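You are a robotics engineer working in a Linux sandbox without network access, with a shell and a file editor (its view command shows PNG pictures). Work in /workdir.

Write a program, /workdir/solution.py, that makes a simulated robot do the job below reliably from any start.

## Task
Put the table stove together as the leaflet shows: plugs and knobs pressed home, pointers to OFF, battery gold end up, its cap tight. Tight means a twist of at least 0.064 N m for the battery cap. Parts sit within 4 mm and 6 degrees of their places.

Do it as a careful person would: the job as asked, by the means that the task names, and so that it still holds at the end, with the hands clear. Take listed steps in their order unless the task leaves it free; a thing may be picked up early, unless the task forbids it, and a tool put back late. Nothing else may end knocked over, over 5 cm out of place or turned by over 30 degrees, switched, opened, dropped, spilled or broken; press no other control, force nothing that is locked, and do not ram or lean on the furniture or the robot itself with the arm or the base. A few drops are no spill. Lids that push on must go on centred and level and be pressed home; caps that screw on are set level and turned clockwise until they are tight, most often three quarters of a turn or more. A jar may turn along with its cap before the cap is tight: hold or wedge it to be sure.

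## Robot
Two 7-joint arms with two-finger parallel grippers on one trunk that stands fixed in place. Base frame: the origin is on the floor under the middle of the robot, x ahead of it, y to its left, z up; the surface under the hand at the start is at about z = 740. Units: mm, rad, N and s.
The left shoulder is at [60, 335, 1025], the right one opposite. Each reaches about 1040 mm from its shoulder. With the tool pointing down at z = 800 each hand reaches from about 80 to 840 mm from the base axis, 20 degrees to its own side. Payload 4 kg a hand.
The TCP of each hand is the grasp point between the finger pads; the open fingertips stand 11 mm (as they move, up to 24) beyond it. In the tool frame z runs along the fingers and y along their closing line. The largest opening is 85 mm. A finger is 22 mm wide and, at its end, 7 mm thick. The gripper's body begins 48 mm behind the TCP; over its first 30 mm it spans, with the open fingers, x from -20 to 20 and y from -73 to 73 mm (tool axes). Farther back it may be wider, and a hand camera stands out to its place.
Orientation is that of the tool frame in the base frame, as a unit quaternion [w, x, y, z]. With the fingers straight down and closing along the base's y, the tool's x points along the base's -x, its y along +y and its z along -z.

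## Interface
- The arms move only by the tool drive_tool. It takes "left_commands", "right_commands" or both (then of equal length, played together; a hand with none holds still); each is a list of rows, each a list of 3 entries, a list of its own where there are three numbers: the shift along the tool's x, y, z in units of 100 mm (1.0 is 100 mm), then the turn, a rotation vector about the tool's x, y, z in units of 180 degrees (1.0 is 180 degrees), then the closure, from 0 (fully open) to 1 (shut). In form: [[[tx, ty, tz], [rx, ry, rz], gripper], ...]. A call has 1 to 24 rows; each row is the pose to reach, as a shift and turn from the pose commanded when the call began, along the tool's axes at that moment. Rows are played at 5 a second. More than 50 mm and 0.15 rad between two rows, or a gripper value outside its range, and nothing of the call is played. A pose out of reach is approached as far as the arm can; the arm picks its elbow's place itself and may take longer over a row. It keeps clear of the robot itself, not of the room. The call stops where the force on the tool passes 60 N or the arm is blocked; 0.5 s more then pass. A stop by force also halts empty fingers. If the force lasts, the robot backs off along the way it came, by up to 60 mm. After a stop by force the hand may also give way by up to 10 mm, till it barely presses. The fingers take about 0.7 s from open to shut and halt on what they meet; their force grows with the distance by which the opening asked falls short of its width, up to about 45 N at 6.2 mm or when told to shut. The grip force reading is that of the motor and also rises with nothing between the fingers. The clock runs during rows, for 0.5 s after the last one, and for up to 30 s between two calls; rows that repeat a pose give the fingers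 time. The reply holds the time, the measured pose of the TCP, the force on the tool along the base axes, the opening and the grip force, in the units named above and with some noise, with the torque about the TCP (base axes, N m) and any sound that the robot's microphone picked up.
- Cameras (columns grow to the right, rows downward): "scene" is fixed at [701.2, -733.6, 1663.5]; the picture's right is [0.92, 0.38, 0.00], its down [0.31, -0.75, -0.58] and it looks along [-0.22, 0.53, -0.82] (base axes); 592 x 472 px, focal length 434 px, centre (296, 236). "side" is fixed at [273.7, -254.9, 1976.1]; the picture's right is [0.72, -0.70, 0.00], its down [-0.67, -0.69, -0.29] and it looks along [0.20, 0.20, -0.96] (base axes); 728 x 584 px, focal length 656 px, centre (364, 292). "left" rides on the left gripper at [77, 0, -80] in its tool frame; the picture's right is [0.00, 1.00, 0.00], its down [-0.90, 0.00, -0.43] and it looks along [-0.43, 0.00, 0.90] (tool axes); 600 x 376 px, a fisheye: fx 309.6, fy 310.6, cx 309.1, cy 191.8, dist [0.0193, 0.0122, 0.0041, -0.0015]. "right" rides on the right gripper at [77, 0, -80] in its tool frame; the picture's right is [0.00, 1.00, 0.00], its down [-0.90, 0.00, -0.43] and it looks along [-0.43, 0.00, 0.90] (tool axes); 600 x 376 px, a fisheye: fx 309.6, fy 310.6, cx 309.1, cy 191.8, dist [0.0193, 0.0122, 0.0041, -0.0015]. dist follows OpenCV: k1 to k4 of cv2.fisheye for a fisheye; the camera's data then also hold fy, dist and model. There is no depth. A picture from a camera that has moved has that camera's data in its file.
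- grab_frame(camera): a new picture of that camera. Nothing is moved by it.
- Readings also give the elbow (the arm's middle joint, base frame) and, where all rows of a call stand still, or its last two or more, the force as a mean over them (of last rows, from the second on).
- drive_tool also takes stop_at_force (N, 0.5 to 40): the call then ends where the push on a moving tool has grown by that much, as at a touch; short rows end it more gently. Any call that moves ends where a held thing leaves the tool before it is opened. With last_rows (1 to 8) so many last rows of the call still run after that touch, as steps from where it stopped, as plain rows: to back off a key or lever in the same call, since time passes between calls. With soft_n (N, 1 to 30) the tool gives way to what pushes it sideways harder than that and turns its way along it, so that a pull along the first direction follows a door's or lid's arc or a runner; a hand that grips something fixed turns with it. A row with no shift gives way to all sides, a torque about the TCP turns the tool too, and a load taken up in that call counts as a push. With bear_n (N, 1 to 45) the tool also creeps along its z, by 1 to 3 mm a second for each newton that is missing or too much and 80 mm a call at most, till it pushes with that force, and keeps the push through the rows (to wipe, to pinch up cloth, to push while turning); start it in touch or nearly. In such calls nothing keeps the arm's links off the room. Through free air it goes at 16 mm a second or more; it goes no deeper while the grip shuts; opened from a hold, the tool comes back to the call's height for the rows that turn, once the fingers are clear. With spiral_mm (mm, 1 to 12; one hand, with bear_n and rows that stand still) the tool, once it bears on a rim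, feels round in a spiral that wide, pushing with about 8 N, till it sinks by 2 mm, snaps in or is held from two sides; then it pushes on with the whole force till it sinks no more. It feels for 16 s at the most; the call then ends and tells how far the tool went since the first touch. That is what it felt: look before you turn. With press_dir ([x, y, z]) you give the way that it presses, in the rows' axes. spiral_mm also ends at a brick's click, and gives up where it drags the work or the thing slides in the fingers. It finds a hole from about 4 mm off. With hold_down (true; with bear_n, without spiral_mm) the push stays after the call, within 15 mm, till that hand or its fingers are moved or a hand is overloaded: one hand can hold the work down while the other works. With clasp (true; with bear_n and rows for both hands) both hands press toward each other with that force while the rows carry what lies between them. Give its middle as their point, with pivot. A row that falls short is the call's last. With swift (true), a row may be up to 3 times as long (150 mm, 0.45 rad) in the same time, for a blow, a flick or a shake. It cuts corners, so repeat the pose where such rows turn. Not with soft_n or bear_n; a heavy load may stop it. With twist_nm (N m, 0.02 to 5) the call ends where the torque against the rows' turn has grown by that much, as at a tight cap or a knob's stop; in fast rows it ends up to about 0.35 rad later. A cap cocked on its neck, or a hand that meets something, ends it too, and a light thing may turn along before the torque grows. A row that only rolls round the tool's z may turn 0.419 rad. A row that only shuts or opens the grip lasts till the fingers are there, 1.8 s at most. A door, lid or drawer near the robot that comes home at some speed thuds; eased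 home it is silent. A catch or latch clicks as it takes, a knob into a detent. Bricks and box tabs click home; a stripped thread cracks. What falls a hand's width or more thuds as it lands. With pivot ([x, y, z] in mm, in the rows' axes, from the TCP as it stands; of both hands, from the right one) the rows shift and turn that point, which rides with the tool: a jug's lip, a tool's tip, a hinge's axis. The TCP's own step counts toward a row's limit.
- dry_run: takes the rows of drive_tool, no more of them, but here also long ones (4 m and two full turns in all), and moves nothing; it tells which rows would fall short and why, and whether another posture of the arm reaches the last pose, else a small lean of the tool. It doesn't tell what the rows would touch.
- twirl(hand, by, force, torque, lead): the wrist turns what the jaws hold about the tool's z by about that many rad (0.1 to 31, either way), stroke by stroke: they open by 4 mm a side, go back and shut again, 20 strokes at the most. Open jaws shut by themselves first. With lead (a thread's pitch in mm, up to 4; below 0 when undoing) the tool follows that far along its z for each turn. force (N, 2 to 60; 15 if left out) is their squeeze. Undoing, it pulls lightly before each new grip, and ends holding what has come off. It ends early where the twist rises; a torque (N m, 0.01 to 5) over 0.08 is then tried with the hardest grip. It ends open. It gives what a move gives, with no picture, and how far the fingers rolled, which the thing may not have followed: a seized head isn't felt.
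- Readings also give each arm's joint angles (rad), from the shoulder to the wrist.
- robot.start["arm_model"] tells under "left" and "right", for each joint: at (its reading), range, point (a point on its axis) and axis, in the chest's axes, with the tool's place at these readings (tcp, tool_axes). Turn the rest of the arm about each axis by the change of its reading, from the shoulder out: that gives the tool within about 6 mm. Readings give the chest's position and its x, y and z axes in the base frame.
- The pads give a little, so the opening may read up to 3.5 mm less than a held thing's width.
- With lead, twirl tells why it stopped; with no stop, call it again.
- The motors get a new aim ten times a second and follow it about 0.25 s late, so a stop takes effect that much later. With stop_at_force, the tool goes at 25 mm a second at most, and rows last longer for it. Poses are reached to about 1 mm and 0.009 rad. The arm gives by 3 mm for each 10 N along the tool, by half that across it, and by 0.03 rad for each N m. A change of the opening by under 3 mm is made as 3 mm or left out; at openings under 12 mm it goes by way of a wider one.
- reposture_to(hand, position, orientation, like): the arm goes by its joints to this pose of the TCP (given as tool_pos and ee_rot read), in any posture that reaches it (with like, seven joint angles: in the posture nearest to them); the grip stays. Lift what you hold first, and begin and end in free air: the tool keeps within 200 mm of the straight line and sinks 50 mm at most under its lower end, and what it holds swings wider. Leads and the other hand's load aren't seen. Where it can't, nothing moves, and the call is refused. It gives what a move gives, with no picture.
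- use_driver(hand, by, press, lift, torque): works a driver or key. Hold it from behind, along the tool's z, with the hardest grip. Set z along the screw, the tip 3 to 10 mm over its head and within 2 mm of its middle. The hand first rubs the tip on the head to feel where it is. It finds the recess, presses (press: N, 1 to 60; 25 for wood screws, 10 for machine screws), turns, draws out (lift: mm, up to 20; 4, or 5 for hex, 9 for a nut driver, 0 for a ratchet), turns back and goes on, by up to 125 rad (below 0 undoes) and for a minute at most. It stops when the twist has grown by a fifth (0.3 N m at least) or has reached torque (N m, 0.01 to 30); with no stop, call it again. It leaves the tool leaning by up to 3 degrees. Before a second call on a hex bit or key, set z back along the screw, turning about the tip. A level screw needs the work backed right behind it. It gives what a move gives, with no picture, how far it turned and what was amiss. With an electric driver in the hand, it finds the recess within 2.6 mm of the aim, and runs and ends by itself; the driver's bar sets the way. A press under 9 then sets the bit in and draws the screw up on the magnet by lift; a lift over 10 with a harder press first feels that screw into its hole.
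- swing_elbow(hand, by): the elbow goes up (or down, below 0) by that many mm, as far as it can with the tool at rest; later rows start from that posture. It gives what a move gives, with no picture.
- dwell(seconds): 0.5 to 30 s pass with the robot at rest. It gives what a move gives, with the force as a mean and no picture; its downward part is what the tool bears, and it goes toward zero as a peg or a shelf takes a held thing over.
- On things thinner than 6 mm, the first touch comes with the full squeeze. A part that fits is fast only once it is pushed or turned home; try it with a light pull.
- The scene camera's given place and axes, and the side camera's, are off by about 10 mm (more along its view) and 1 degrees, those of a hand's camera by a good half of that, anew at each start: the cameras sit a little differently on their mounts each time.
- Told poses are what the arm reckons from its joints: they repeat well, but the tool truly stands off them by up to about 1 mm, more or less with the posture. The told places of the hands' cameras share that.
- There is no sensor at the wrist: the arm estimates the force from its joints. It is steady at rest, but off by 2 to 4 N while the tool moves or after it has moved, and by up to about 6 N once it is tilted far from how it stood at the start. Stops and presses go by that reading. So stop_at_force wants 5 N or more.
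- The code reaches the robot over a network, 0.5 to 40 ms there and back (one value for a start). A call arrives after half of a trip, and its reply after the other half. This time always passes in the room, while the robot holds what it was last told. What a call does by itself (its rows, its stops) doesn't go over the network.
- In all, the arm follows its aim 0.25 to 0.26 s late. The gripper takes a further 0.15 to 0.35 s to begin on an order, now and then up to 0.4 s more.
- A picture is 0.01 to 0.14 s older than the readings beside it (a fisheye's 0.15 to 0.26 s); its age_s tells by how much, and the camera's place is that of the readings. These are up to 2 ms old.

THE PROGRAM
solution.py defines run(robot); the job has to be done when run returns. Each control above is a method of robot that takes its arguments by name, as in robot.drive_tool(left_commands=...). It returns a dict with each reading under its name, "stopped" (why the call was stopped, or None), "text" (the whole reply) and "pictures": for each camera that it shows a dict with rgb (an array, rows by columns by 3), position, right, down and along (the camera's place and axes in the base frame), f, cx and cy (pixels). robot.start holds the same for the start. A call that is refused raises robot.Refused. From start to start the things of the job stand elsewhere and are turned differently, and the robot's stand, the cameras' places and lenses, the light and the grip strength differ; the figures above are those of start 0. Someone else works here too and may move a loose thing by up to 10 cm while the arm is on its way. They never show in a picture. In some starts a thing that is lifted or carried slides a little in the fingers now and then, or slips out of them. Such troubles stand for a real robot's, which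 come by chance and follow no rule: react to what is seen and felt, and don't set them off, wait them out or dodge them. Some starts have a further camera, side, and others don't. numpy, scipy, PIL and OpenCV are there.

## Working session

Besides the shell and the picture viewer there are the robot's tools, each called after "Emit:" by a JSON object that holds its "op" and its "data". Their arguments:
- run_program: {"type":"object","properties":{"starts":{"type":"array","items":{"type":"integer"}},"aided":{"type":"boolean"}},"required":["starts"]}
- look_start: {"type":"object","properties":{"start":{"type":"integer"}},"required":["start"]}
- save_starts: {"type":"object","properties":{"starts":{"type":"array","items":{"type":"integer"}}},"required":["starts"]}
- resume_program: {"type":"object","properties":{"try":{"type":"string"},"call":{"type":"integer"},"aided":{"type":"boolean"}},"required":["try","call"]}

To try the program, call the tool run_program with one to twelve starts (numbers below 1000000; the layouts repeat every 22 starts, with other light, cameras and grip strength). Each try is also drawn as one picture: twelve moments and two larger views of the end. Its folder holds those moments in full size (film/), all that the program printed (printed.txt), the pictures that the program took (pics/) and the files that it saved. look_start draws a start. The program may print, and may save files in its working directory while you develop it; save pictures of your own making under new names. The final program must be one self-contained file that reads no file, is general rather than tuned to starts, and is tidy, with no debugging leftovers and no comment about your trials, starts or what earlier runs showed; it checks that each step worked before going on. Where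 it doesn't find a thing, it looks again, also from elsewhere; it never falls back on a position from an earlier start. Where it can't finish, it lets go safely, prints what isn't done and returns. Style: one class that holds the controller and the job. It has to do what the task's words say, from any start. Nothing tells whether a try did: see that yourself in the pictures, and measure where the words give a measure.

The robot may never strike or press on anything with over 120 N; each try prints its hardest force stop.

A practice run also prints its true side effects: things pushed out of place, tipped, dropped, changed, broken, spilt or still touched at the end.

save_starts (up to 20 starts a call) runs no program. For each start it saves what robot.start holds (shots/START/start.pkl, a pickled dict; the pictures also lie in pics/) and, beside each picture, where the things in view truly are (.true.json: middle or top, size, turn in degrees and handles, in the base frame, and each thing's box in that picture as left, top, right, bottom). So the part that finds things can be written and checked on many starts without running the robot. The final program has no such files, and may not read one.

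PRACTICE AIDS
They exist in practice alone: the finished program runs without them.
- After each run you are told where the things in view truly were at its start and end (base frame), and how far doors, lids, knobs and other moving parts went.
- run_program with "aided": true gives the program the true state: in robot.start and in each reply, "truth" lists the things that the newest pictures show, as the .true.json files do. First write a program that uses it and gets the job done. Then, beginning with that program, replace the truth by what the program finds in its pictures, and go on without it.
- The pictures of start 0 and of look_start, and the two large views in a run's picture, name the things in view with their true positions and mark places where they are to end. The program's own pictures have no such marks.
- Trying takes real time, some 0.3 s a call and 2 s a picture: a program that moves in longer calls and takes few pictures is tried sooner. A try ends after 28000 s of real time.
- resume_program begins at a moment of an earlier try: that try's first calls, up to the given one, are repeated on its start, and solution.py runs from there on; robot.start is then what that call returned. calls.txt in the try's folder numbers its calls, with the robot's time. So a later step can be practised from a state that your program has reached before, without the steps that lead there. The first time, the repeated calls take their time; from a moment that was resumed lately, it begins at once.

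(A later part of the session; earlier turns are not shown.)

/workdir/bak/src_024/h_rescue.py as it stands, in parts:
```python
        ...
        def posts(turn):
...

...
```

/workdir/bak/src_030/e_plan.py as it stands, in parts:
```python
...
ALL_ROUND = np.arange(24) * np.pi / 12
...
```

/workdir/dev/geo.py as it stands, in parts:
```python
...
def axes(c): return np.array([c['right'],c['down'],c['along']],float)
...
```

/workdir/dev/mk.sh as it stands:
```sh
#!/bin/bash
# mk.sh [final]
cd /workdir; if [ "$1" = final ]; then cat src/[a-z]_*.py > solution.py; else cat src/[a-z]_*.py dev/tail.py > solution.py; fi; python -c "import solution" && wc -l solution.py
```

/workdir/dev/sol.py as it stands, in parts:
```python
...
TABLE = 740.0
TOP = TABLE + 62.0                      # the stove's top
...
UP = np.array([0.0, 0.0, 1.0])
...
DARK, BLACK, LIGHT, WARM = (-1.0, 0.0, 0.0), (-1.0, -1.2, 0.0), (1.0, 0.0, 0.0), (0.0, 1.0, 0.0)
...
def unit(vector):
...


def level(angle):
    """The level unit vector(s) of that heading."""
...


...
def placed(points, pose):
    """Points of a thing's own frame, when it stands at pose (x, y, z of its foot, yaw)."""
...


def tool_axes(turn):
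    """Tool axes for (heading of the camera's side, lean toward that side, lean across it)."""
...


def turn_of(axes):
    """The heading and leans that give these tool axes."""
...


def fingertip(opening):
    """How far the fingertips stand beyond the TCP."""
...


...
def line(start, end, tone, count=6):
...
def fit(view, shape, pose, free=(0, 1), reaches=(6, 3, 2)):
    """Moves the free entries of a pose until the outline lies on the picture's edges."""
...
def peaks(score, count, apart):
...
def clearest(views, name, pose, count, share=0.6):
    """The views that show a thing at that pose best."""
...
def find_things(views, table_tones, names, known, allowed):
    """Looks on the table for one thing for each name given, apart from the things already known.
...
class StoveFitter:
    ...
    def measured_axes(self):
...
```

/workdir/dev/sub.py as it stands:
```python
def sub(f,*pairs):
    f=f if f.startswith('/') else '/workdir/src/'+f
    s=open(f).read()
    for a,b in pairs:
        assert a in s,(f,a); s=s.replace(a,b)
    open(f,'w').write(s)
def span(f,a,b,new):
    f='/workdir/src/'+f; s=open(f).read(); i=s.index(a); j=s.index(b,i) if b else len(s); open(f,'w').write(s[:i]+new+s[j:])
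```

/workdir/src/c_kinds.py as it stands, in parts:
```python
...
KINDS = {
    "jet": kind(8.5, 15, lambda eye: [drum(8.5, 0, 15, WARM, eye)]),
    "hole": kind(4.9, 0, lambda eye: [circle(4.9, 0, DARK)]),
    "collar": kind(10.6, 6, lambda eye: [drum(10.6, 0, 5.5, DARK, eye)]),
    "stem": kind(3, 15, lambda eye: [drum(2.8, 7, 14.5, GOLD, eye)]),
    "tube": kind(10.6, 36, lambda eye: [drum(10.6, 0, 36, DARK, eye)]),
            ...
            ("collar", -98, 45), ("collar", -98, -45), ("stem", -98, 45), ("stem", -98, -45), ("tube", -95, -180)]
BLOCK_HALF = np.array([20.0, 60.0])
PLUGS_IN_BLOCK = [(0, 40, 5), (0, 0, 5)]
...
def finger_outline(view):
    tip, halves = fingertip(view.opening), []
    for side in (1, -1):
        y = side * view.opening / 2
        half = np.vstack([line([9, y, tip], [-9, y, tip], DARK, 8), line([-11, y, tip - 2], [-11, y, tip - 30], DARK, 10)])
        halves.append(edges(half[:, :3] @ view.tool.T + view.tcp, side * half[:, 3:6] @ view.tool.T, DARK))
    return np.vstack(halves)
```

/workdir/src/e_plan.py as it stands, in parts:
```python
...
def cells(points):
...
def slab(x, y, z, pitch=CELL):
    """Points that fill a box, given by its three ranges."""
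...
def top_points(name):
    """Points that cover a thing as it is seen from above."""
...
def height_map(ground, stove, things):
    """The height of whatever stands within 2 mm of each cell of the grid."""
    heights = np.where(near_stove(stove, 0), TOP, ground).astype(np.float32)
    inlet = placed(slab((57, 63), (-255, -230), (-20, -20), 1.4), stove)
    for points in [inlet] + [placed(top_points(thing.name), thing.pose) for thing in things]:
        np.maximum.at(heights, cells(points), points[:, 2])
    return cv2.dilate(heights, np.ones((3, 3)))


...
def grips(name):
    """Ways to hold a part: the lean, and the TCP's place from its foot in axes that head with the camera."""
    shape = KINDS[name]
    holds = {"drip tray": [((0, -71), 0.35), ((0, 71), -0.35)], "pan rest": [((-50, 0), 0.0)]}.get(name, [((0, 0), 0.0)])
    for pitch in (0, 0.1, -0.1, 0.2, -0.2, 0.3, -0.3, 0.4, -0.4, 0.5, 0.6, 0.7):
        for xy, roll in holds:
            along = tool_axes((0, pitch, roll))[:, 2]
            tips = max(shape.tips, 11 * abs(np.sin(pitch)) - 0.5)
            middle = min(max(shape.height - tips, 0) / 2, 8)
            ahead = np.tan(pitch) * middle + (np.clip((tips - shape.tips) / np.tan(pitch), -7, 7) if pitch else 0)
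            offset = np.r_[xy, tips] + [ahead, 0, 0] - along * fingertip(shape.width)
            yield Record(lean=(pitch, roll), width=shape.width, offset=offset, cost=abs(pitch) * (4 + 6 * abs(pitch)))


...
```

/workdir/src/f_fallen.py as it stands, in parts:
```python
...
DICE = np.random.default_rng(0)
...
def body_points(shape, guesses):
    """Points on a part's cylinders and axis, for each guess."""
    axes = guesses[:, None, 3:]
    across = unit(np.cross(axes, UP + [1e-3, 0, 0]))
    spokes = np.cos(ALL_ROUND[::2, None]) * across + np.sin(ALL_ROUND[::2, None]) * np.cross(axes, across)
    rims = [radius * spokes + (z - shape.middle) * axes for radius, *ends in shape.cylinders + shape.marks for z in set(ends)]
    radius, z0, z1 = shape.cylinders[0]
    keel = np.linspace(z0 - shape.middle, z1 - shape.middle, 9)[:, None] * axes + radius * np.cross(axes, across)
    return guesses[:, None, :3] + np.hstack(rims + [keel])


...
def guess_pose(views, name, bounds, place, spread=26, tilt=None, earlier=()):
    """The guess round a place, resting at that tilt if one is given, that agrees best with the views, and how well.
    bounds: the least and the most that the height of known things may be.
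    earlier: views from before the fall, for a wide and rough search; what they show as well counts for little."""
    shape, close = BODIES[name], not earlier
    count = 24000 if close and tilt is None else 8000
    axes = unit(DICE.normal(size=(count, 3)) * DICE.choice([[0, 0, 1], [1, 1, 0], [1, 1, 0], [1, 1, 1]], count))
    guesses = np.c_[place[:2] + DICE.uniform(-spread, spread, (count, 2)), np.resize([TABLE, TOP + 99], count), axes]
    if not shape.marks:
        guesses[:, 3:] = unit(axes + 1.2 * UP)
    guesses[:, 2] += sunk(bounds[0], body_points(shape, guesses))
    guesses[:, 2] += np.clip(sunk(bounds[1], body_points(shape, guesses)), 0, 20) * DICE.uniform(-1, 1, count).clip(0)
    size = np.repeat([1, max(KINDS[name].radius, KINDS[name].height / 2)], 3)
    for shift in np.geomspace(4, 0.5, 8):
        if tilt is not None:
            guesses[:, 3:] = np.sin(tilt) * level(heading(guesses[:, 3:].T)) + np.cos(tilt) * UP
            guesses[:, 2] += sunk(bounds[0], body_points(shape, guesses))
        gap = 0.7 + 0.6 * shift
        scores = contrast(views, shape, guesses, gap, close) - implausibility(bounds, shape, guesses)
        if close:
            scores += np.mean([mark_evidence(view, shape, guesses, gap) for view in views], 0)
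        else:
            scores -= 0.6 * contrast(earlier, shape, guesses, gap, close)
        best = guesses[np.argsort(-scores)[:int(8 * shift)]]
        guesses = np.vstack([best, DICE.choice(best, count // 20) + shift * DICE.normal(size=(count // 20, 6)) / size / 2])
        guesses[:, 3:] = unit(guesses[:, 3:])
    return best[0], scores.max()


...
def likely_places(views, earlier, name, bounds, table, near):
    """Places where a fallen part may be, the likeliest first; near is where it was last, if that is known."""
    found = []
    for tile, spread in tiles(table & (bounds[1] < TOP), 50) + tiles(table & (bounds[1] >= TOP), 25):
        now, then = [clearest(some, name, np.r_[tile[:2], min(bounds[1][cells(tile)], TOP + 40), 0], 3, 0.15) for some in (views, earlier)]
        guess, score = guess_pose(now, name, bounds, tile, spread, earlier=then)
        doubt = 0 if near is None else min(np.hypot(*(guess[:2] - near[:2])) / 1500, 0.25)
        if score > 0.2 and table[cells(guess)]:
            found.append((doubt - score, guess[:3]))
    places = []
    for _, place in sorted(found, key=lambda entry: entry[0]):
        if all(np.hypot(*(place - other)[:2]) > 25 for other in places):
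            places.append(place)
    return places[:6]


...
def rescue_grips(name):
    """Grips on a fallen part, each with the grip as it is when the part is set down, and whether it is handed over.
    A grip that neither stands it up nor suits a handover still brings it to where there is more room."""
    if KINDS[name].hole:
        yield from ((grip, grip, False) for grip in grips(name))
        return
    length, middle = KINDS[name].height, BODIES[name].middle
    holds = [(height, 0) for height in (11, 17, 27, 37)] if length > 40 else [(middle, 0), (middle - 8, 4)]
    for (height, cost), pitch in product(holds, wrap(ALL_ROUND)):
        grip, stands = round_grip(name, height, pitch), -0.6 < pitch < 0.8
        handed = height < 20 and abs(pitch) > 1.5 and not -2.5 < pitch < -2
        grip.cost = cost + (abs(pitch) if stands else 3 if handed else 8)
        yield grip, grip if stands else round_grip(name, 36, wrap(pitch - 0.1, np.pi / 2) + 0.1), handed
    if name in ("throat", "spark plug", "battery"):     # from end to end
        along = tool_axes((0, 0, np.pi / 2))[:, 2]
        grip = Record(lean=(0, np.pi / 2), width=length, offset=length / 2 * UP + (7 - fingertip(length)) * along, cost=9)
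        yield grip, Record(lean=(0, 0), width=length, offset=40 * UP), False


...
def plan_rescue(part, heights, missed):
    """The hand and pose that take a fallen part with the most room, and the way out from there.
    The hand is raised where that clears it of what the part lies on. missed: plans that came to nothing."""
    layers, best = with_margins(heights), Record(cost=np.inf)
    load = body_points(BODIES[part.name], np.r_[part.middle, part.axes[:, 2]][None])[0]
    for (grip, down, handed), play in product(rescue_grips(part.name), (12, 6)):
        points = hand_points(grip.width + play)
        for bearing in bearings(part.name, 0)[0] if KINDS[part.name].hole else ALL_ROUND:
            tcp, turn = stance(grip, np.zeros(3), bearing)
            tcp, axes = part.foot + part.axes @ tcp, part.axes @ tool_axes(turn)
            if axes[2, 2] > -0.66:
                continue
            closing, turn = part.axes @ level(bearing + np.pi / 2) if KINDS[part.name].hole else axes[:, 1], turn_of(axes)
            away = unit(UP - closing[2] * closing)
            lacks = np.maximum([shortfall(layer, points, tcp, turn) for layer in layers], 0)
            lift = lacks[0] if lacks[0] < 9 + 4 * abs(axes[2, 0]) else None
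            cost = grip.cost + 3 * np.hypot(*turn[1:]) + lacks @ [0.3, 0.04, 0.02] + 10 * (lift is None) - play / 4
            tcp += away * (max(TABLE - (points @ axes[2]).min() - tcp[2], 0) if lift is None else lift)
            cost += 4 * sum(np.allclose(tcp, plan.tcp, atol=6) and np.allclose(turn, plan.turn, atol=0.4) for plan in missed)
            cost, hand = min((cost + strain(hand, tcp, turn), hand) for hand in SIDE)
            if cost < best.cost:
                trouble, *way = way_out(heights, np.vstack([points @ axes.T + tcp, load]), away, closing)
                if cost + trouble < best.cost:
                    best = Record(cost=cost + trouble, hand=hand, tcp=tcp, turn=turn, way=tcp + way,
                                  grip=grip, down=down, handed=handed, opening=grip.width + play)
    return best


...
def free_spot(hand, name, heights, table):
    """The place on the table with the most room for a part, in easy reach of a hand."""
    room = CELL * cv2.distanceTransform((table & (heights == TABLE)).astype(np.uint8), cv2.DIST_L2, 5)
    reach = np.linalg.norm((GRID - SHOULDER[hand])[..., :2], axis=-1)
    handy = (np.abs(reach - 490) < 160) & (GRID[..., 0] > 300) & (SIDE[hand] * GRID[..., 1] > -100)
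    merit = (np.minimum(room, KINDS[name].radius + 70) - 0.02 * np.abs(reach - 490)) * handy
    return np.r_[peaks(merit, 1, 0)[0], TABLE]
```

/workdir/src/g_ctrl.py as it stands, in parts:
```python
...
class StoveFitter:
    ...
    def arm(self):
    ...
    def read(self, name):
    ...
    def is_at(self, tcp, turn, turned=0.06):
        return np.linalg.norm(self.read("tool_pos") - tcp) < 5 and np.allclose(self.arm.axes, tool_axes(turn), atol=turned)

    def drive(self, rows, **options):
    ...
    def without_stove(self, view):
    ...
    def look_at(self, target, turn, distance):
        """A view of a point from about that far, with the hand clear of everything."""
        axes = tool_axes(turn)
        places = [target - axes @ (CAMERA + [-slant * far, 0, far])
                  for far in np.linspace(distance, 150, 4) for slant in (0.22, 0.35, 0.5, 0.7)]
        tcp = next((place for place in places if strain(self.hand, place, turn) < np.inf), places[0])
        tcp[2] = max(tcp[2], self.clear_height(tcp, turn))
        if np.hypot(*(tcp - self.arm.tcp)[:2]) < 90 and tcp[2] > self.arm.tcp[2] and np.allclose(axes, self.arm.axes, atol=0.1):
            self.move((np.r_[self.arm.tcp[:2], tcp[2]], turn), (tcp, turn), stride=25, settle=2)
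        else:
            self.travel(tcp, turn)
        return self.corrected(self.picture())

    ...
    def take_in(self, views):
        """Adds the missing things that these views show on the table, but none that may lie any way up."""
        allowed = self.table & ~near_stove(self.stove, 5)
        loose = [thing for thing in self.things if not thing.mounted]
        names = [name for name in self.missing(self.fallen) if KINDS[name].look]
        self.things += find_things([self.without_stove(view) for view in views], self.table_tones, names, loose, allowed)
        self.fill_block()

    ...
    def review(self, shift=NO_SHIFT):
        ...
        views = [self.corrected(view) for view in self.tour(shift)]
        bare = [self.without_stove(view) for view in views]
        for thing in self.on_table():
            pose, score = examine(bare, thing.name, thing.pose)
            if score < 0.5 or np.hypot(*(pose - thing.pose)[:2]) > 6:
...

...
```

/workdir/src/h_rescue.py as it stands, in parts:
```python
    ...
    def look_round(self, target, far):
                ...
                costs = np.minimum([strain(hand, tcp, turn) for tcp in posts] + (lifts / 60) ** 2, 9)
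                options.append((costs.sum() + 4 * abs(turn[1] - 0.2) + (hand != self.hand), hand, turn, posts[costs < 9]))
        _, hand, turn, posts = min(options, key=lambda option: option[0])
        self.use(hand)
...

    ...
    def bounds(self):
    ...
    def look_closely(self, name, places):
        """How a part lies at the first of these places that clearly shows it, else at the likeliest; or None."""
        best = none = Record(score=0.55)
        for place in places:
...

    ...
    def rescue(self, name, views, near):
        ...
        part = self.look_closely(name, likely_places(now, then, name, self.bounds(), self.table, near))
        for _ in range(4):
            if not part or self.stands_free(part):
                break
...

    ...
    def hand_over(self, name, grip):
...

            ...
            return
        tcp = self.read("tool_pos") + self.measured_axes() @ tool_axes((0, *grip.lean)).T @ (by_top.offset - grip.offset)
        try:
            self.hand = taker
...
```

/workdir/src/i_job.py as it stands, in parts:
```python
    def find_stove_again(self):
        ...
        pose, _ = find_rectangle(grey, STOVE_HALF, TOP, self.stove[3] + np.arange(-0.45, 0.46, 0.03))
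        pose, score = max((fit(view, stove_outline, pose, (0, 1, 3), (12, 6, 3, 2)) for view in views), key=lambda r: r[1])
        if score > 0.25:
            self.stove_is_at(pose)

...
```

View /workdir/tmp/a.png

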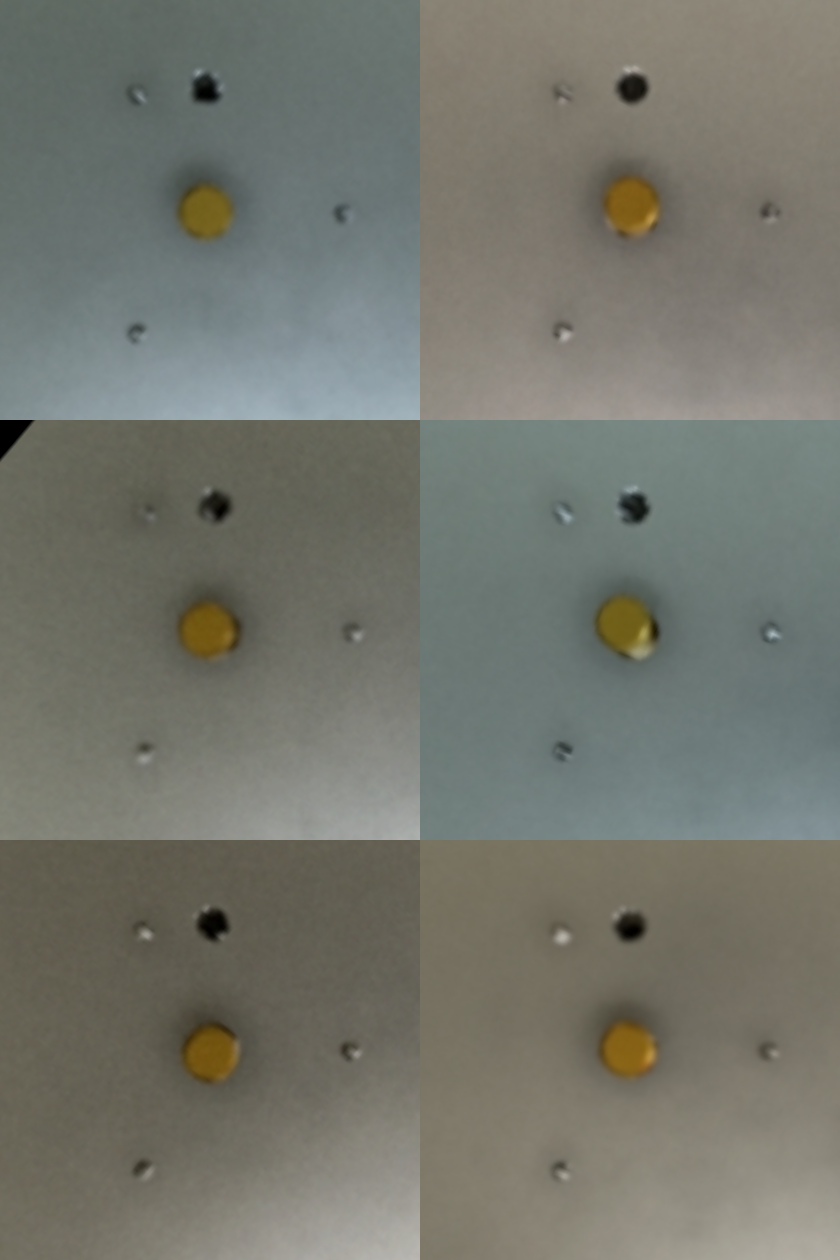

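```bash
cd /workdir/dev; cat > q.py <<'E'
from sub import *
sub('c_kinds.py',
('BLOCK_HALF = np.array','STUDS = [[30, y, 0] + 46 * level(angle) for y in (120, -120) for angle in ALL_ROUND[2::8]]     # centre the trays\nBLOCK_HALF = np.array'),
('''        half = np.vstack([line([9, y, tip], [-9, y, tip], DARK, 8), line([-11, y, tip - 2], [-11, y, tip - 30], DARK, 10)])
''','''        half = np.vstack([line([9, y, tip], [-9, y, tip], DARK, 8),
                          line([-11, y, tip - 2], [-11, y, tip - 30], DARK, 10)])
'''))
sub('e_plan.py',
('''    for points in [inlet] + [placed(top_points(thing.name), thing.pose) for thing in things]:
''','''    studs = [placed(stud + slab((-2.5, 2.5), (-2.5, 2.5), (5, 5), 1.4), stove) for stud in STUDS]
    for points in [inlet] + studs + [placed(top_points(thing.name), thing.pose) for thing in things]:
'''),
('''    holds = {"drip tray": [((0, -71), 0.35), ((0, 71), -0.35)], "pan rest": [((-50, 0), 0.0)]}.get(name, [((0, 0), 0.0)])
''','''    holds = {"drip tray": [((0, -71), 0.35), ((0, 71), -0.35)], "pan rest": [((-50, 0), 0)]}.get(name, [((0, 0), 0)])
'''))
sub('f_fallen.py',
('''    rims = [radius * spokes + (z - shape.middle) * axes for radius, *ends in shape.cylinders + shape.marks for z in set(ends)]
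''','''    rims = [radius * spokes + (z - shape.middle) * axes
            for radius, *ends in shape.cylinders + shape.marks for z in set(ends)]
'''),
('''        guesses = np.vstack([best, DICE.choice(best, count // 20) + shift * DICE.normal(size=(count // 20, 6)) / size / 2])
''','''        parents = DICE.choice(best, count // 20)
        guesses = np.vstack([best, parents + shift * DICE.normal(size=parents.shape) / size / 2])
'''),
('''        now, then = [clearest(some, name, np.r_[tile[:2], min(bounds[1][cells(tile)], TOP + 40), 0], 3, 0.15) for some in (views, earlier)]
''','''        pose = np.r_[tile[:2], min(bounds[1][cells(tile)], TOP + 40), 0]
        now, then = [clearest(some, name, pose, 3, 0.15) for some in (views, earlier)]
'''),
('''        along = tool_axes((0, 0, np.pi / 2))[:, 2]
        grip = Record(lean=(0, np.pi / 2), width=length, offset=length / 2 * UP + (7 - fingertip(length)) * along, cost=9)
''','''        offset = length / 2 * UP + (7 - fingertip(length)) * tool_axes((0, 0, np.pi / 2))[:, 2]
        grip = Record(lean=(0, np.pi / 2), width=length, offset=offset, cost=9)
'''),
('''            closing, turn = part.axes @ level(bearing + np.pi / 2) if KINDS[part.name].hole else axes[:, 1], turn_of(axes)
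            away = unit(UP - closing[2] * closing)
''','''            closing = part.axes @ level(bearing + np.pi / 2) if KINDS[part.name].hole else axes[:, 1]
            away, turn = unit(UP - closing[2] * closing), turn_of(axes)
'''),
('''            cost += 4 * sum(np.allclose(tcp, plan.tcp, atol=6) and np.allclose(turn, plan.turn, atol=0.4) for plan in missed)
''','''            cost += 4 * sum(np.allclose(tcp, plan.tcp, atol=6) and np.allclose(turn, plan.turn, atol=0.4)
                            for plan in missed)
'''),
('''    merit = (np.minimum(room, KINDS[name].radius + 70) - 0.02 * np.abs(reach - 490)) * handy
    return np.r_[peaks(merit, 1, 0)[0], TABLE]''','''    score = (np.minimum(room, KINDS[name].radius + 70) - 0.02 * np.abs(reach - 490)) * handy
    return np.r_[peaks(score, 1, 0)[0], TABLE]'''))
sub('g_ctrl.py',
('''        return np.linalg.norm(self.read("tool_pos") - tcp) < 5 and np.allclose(self.arm.axes, tool_axes(turn), atol=turned)
''','''        away = np.linalg.norm(self.read("tool_pos") - tcp)
        return away < 5 and np.allclose(self.arm.axes, tool_axes(turn), atol=turned)
'''),
('''        if np.hypot(*(tcp - self.arm.tcp)[:2]) < 90 and tcp[2] > self.arm.tcp[2] and np.allclose(axes, self.arm.axes, atol=0.1):
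''','''        shift = tcp - self.arm.tcp
        if np.hypot(*shift[:2]) < 90 and shift[2] > 0 and np.allclose(axes, self.arm.axes, atol=0.1):
'''),
('''        self.things += find_things([self.without_stove(view) for view in views], self.table_tones, names, loose, allowed)
''','''        bare = [self.without_stove(view) for view in views]
        self.things += find_things(bare, self.table_tones, names, loose, allowed)
'''))
sub('h_rescue.py',
('''                options.append((costs.sum() + 4 * abs(turn[1] - 0.2) + (hand != self.hand), hand, turn, posts[costs < 9]))
''','''                cost = costs.sum() + 4 * abs(turn[1] - 0.2) + (hand != self.hand)
                options.append((cost, hand, turn, posts[costs < 9]))
'''),
('Record(score=0.55)','Record(score=0.5)'),
('for _ in range(4):\n            if not part','for _ in range(5):\n            if not part'))
sub('i_job.py',
('''        pose, score = max((fit(view, stove_outline, pose, (0, 1, 3), (12, 6, 3, 2)) for view in views), key=lambda r: r[1])
''','''        results = [fit(view, stove_outline, pose, (0, 1, 3), (12, 6, 3, 2)) for view in views]
        pose, score = max(results, key=lambda result: result[1])
'''))
E
python q.py; cd ..; awk 'length>120{print FILENAME":"FNR": "length}' src/*.py; dev/mk.sh final; cp -r src bak/src_033; rm -rf runs/0{19,20,21,22,24,25,26,27,28,29,30,31,32}*/pics; du -sh .
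```

```text
src/h_rescue.py:121: 121
1813 solution.py
3.0G	.
```

```bash
cd /workdir/dev; cat > q.py <<'E'
from sub import *
sub('h_rescue.py',
('''        tcp = self.read("tool_pos") + self.measured_axes() @ tool_axes((0, *grip.lean)).T @ (by_top.offset - grip.offset)
''','''        part_axes = self.measured_axes() @ tool_axes((0, *grip.lean)).T
        tcp = self.read("tool_pos") + part_axes @ (by_top.offset - grip.offset)
'''))
E
python q.py; cd ..; awk 'length>120{print FILENAME":"FNR": "length}' src/*.py; dev/mk.sh final; cp src/* bak/src_033/; cat dev/sumres.py
```

```text
1814 solution.py
import sys,re,math
# sumres.py run [-a]: rescue story after the last drop (or all)
for d in [a for a in sys.argv[1:] if a[0]!='-']:
    rows=[]; row=None; pic=0
    for l in open(d+'/log.txt'):
        l=re.sub(' +',' ',l.strip()); t=l.split(' ',1)[-1]
        if t.startswith('pic '): pic=t.split()[1]
        if t.startswith('> mount'): name=t[8:]; rows+=[row]*bool(row); row=None
        if row is None and t.startswith('> recover'): row=name.upper()+' @'+l.split()[0].split('.')[0]
        if row is None: continue
        if t.startswith('= likely'): row+=' T%s'%pic
        m=re.match(r'= make_out \{.*? \[(.*?)\] \[(\[.*\])\].* (\S+)\}',t)
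        if m:
            f=[round(float(x)) for x in m[1].split()]; a=[float(x) for x in re.findall(r'-?\d+\.\d*',m[2])]
            if float(m[3])>.5 or '-a' not in sys.argv: row+=' | p%s(%d,%d,%d)t%d s%s'%(pic,*f,math.degrees(math.acos(a[8])),m[3].lstrip('0'))
            else: row+='.'
        m=re.match(r'= plan_rescue \{(\S+) (\S+) \[.*?\] \[(.*?)\] \[.*?\] \{\((\S+).*(True|False)',t)
        if m: row+=' %s c%s p%s%s'%(m[2][0].upper(),m[1][:-1],m[4],' H' if m[5]=='True' else '')
        if 'out of reach' in t and t[0]=='.': row+=' REACH'
        if 'thud' in t: row+=' <thud>'
        if t.startswith('!!'): row+=' !!@'+l.split()[0]+t.split('Error(')[-1][:55]
    rows+=[row]*bool(row); print(d[-7:],'\n   '.join(rows if '-a' in sys.argv else rows[-1:]))
```

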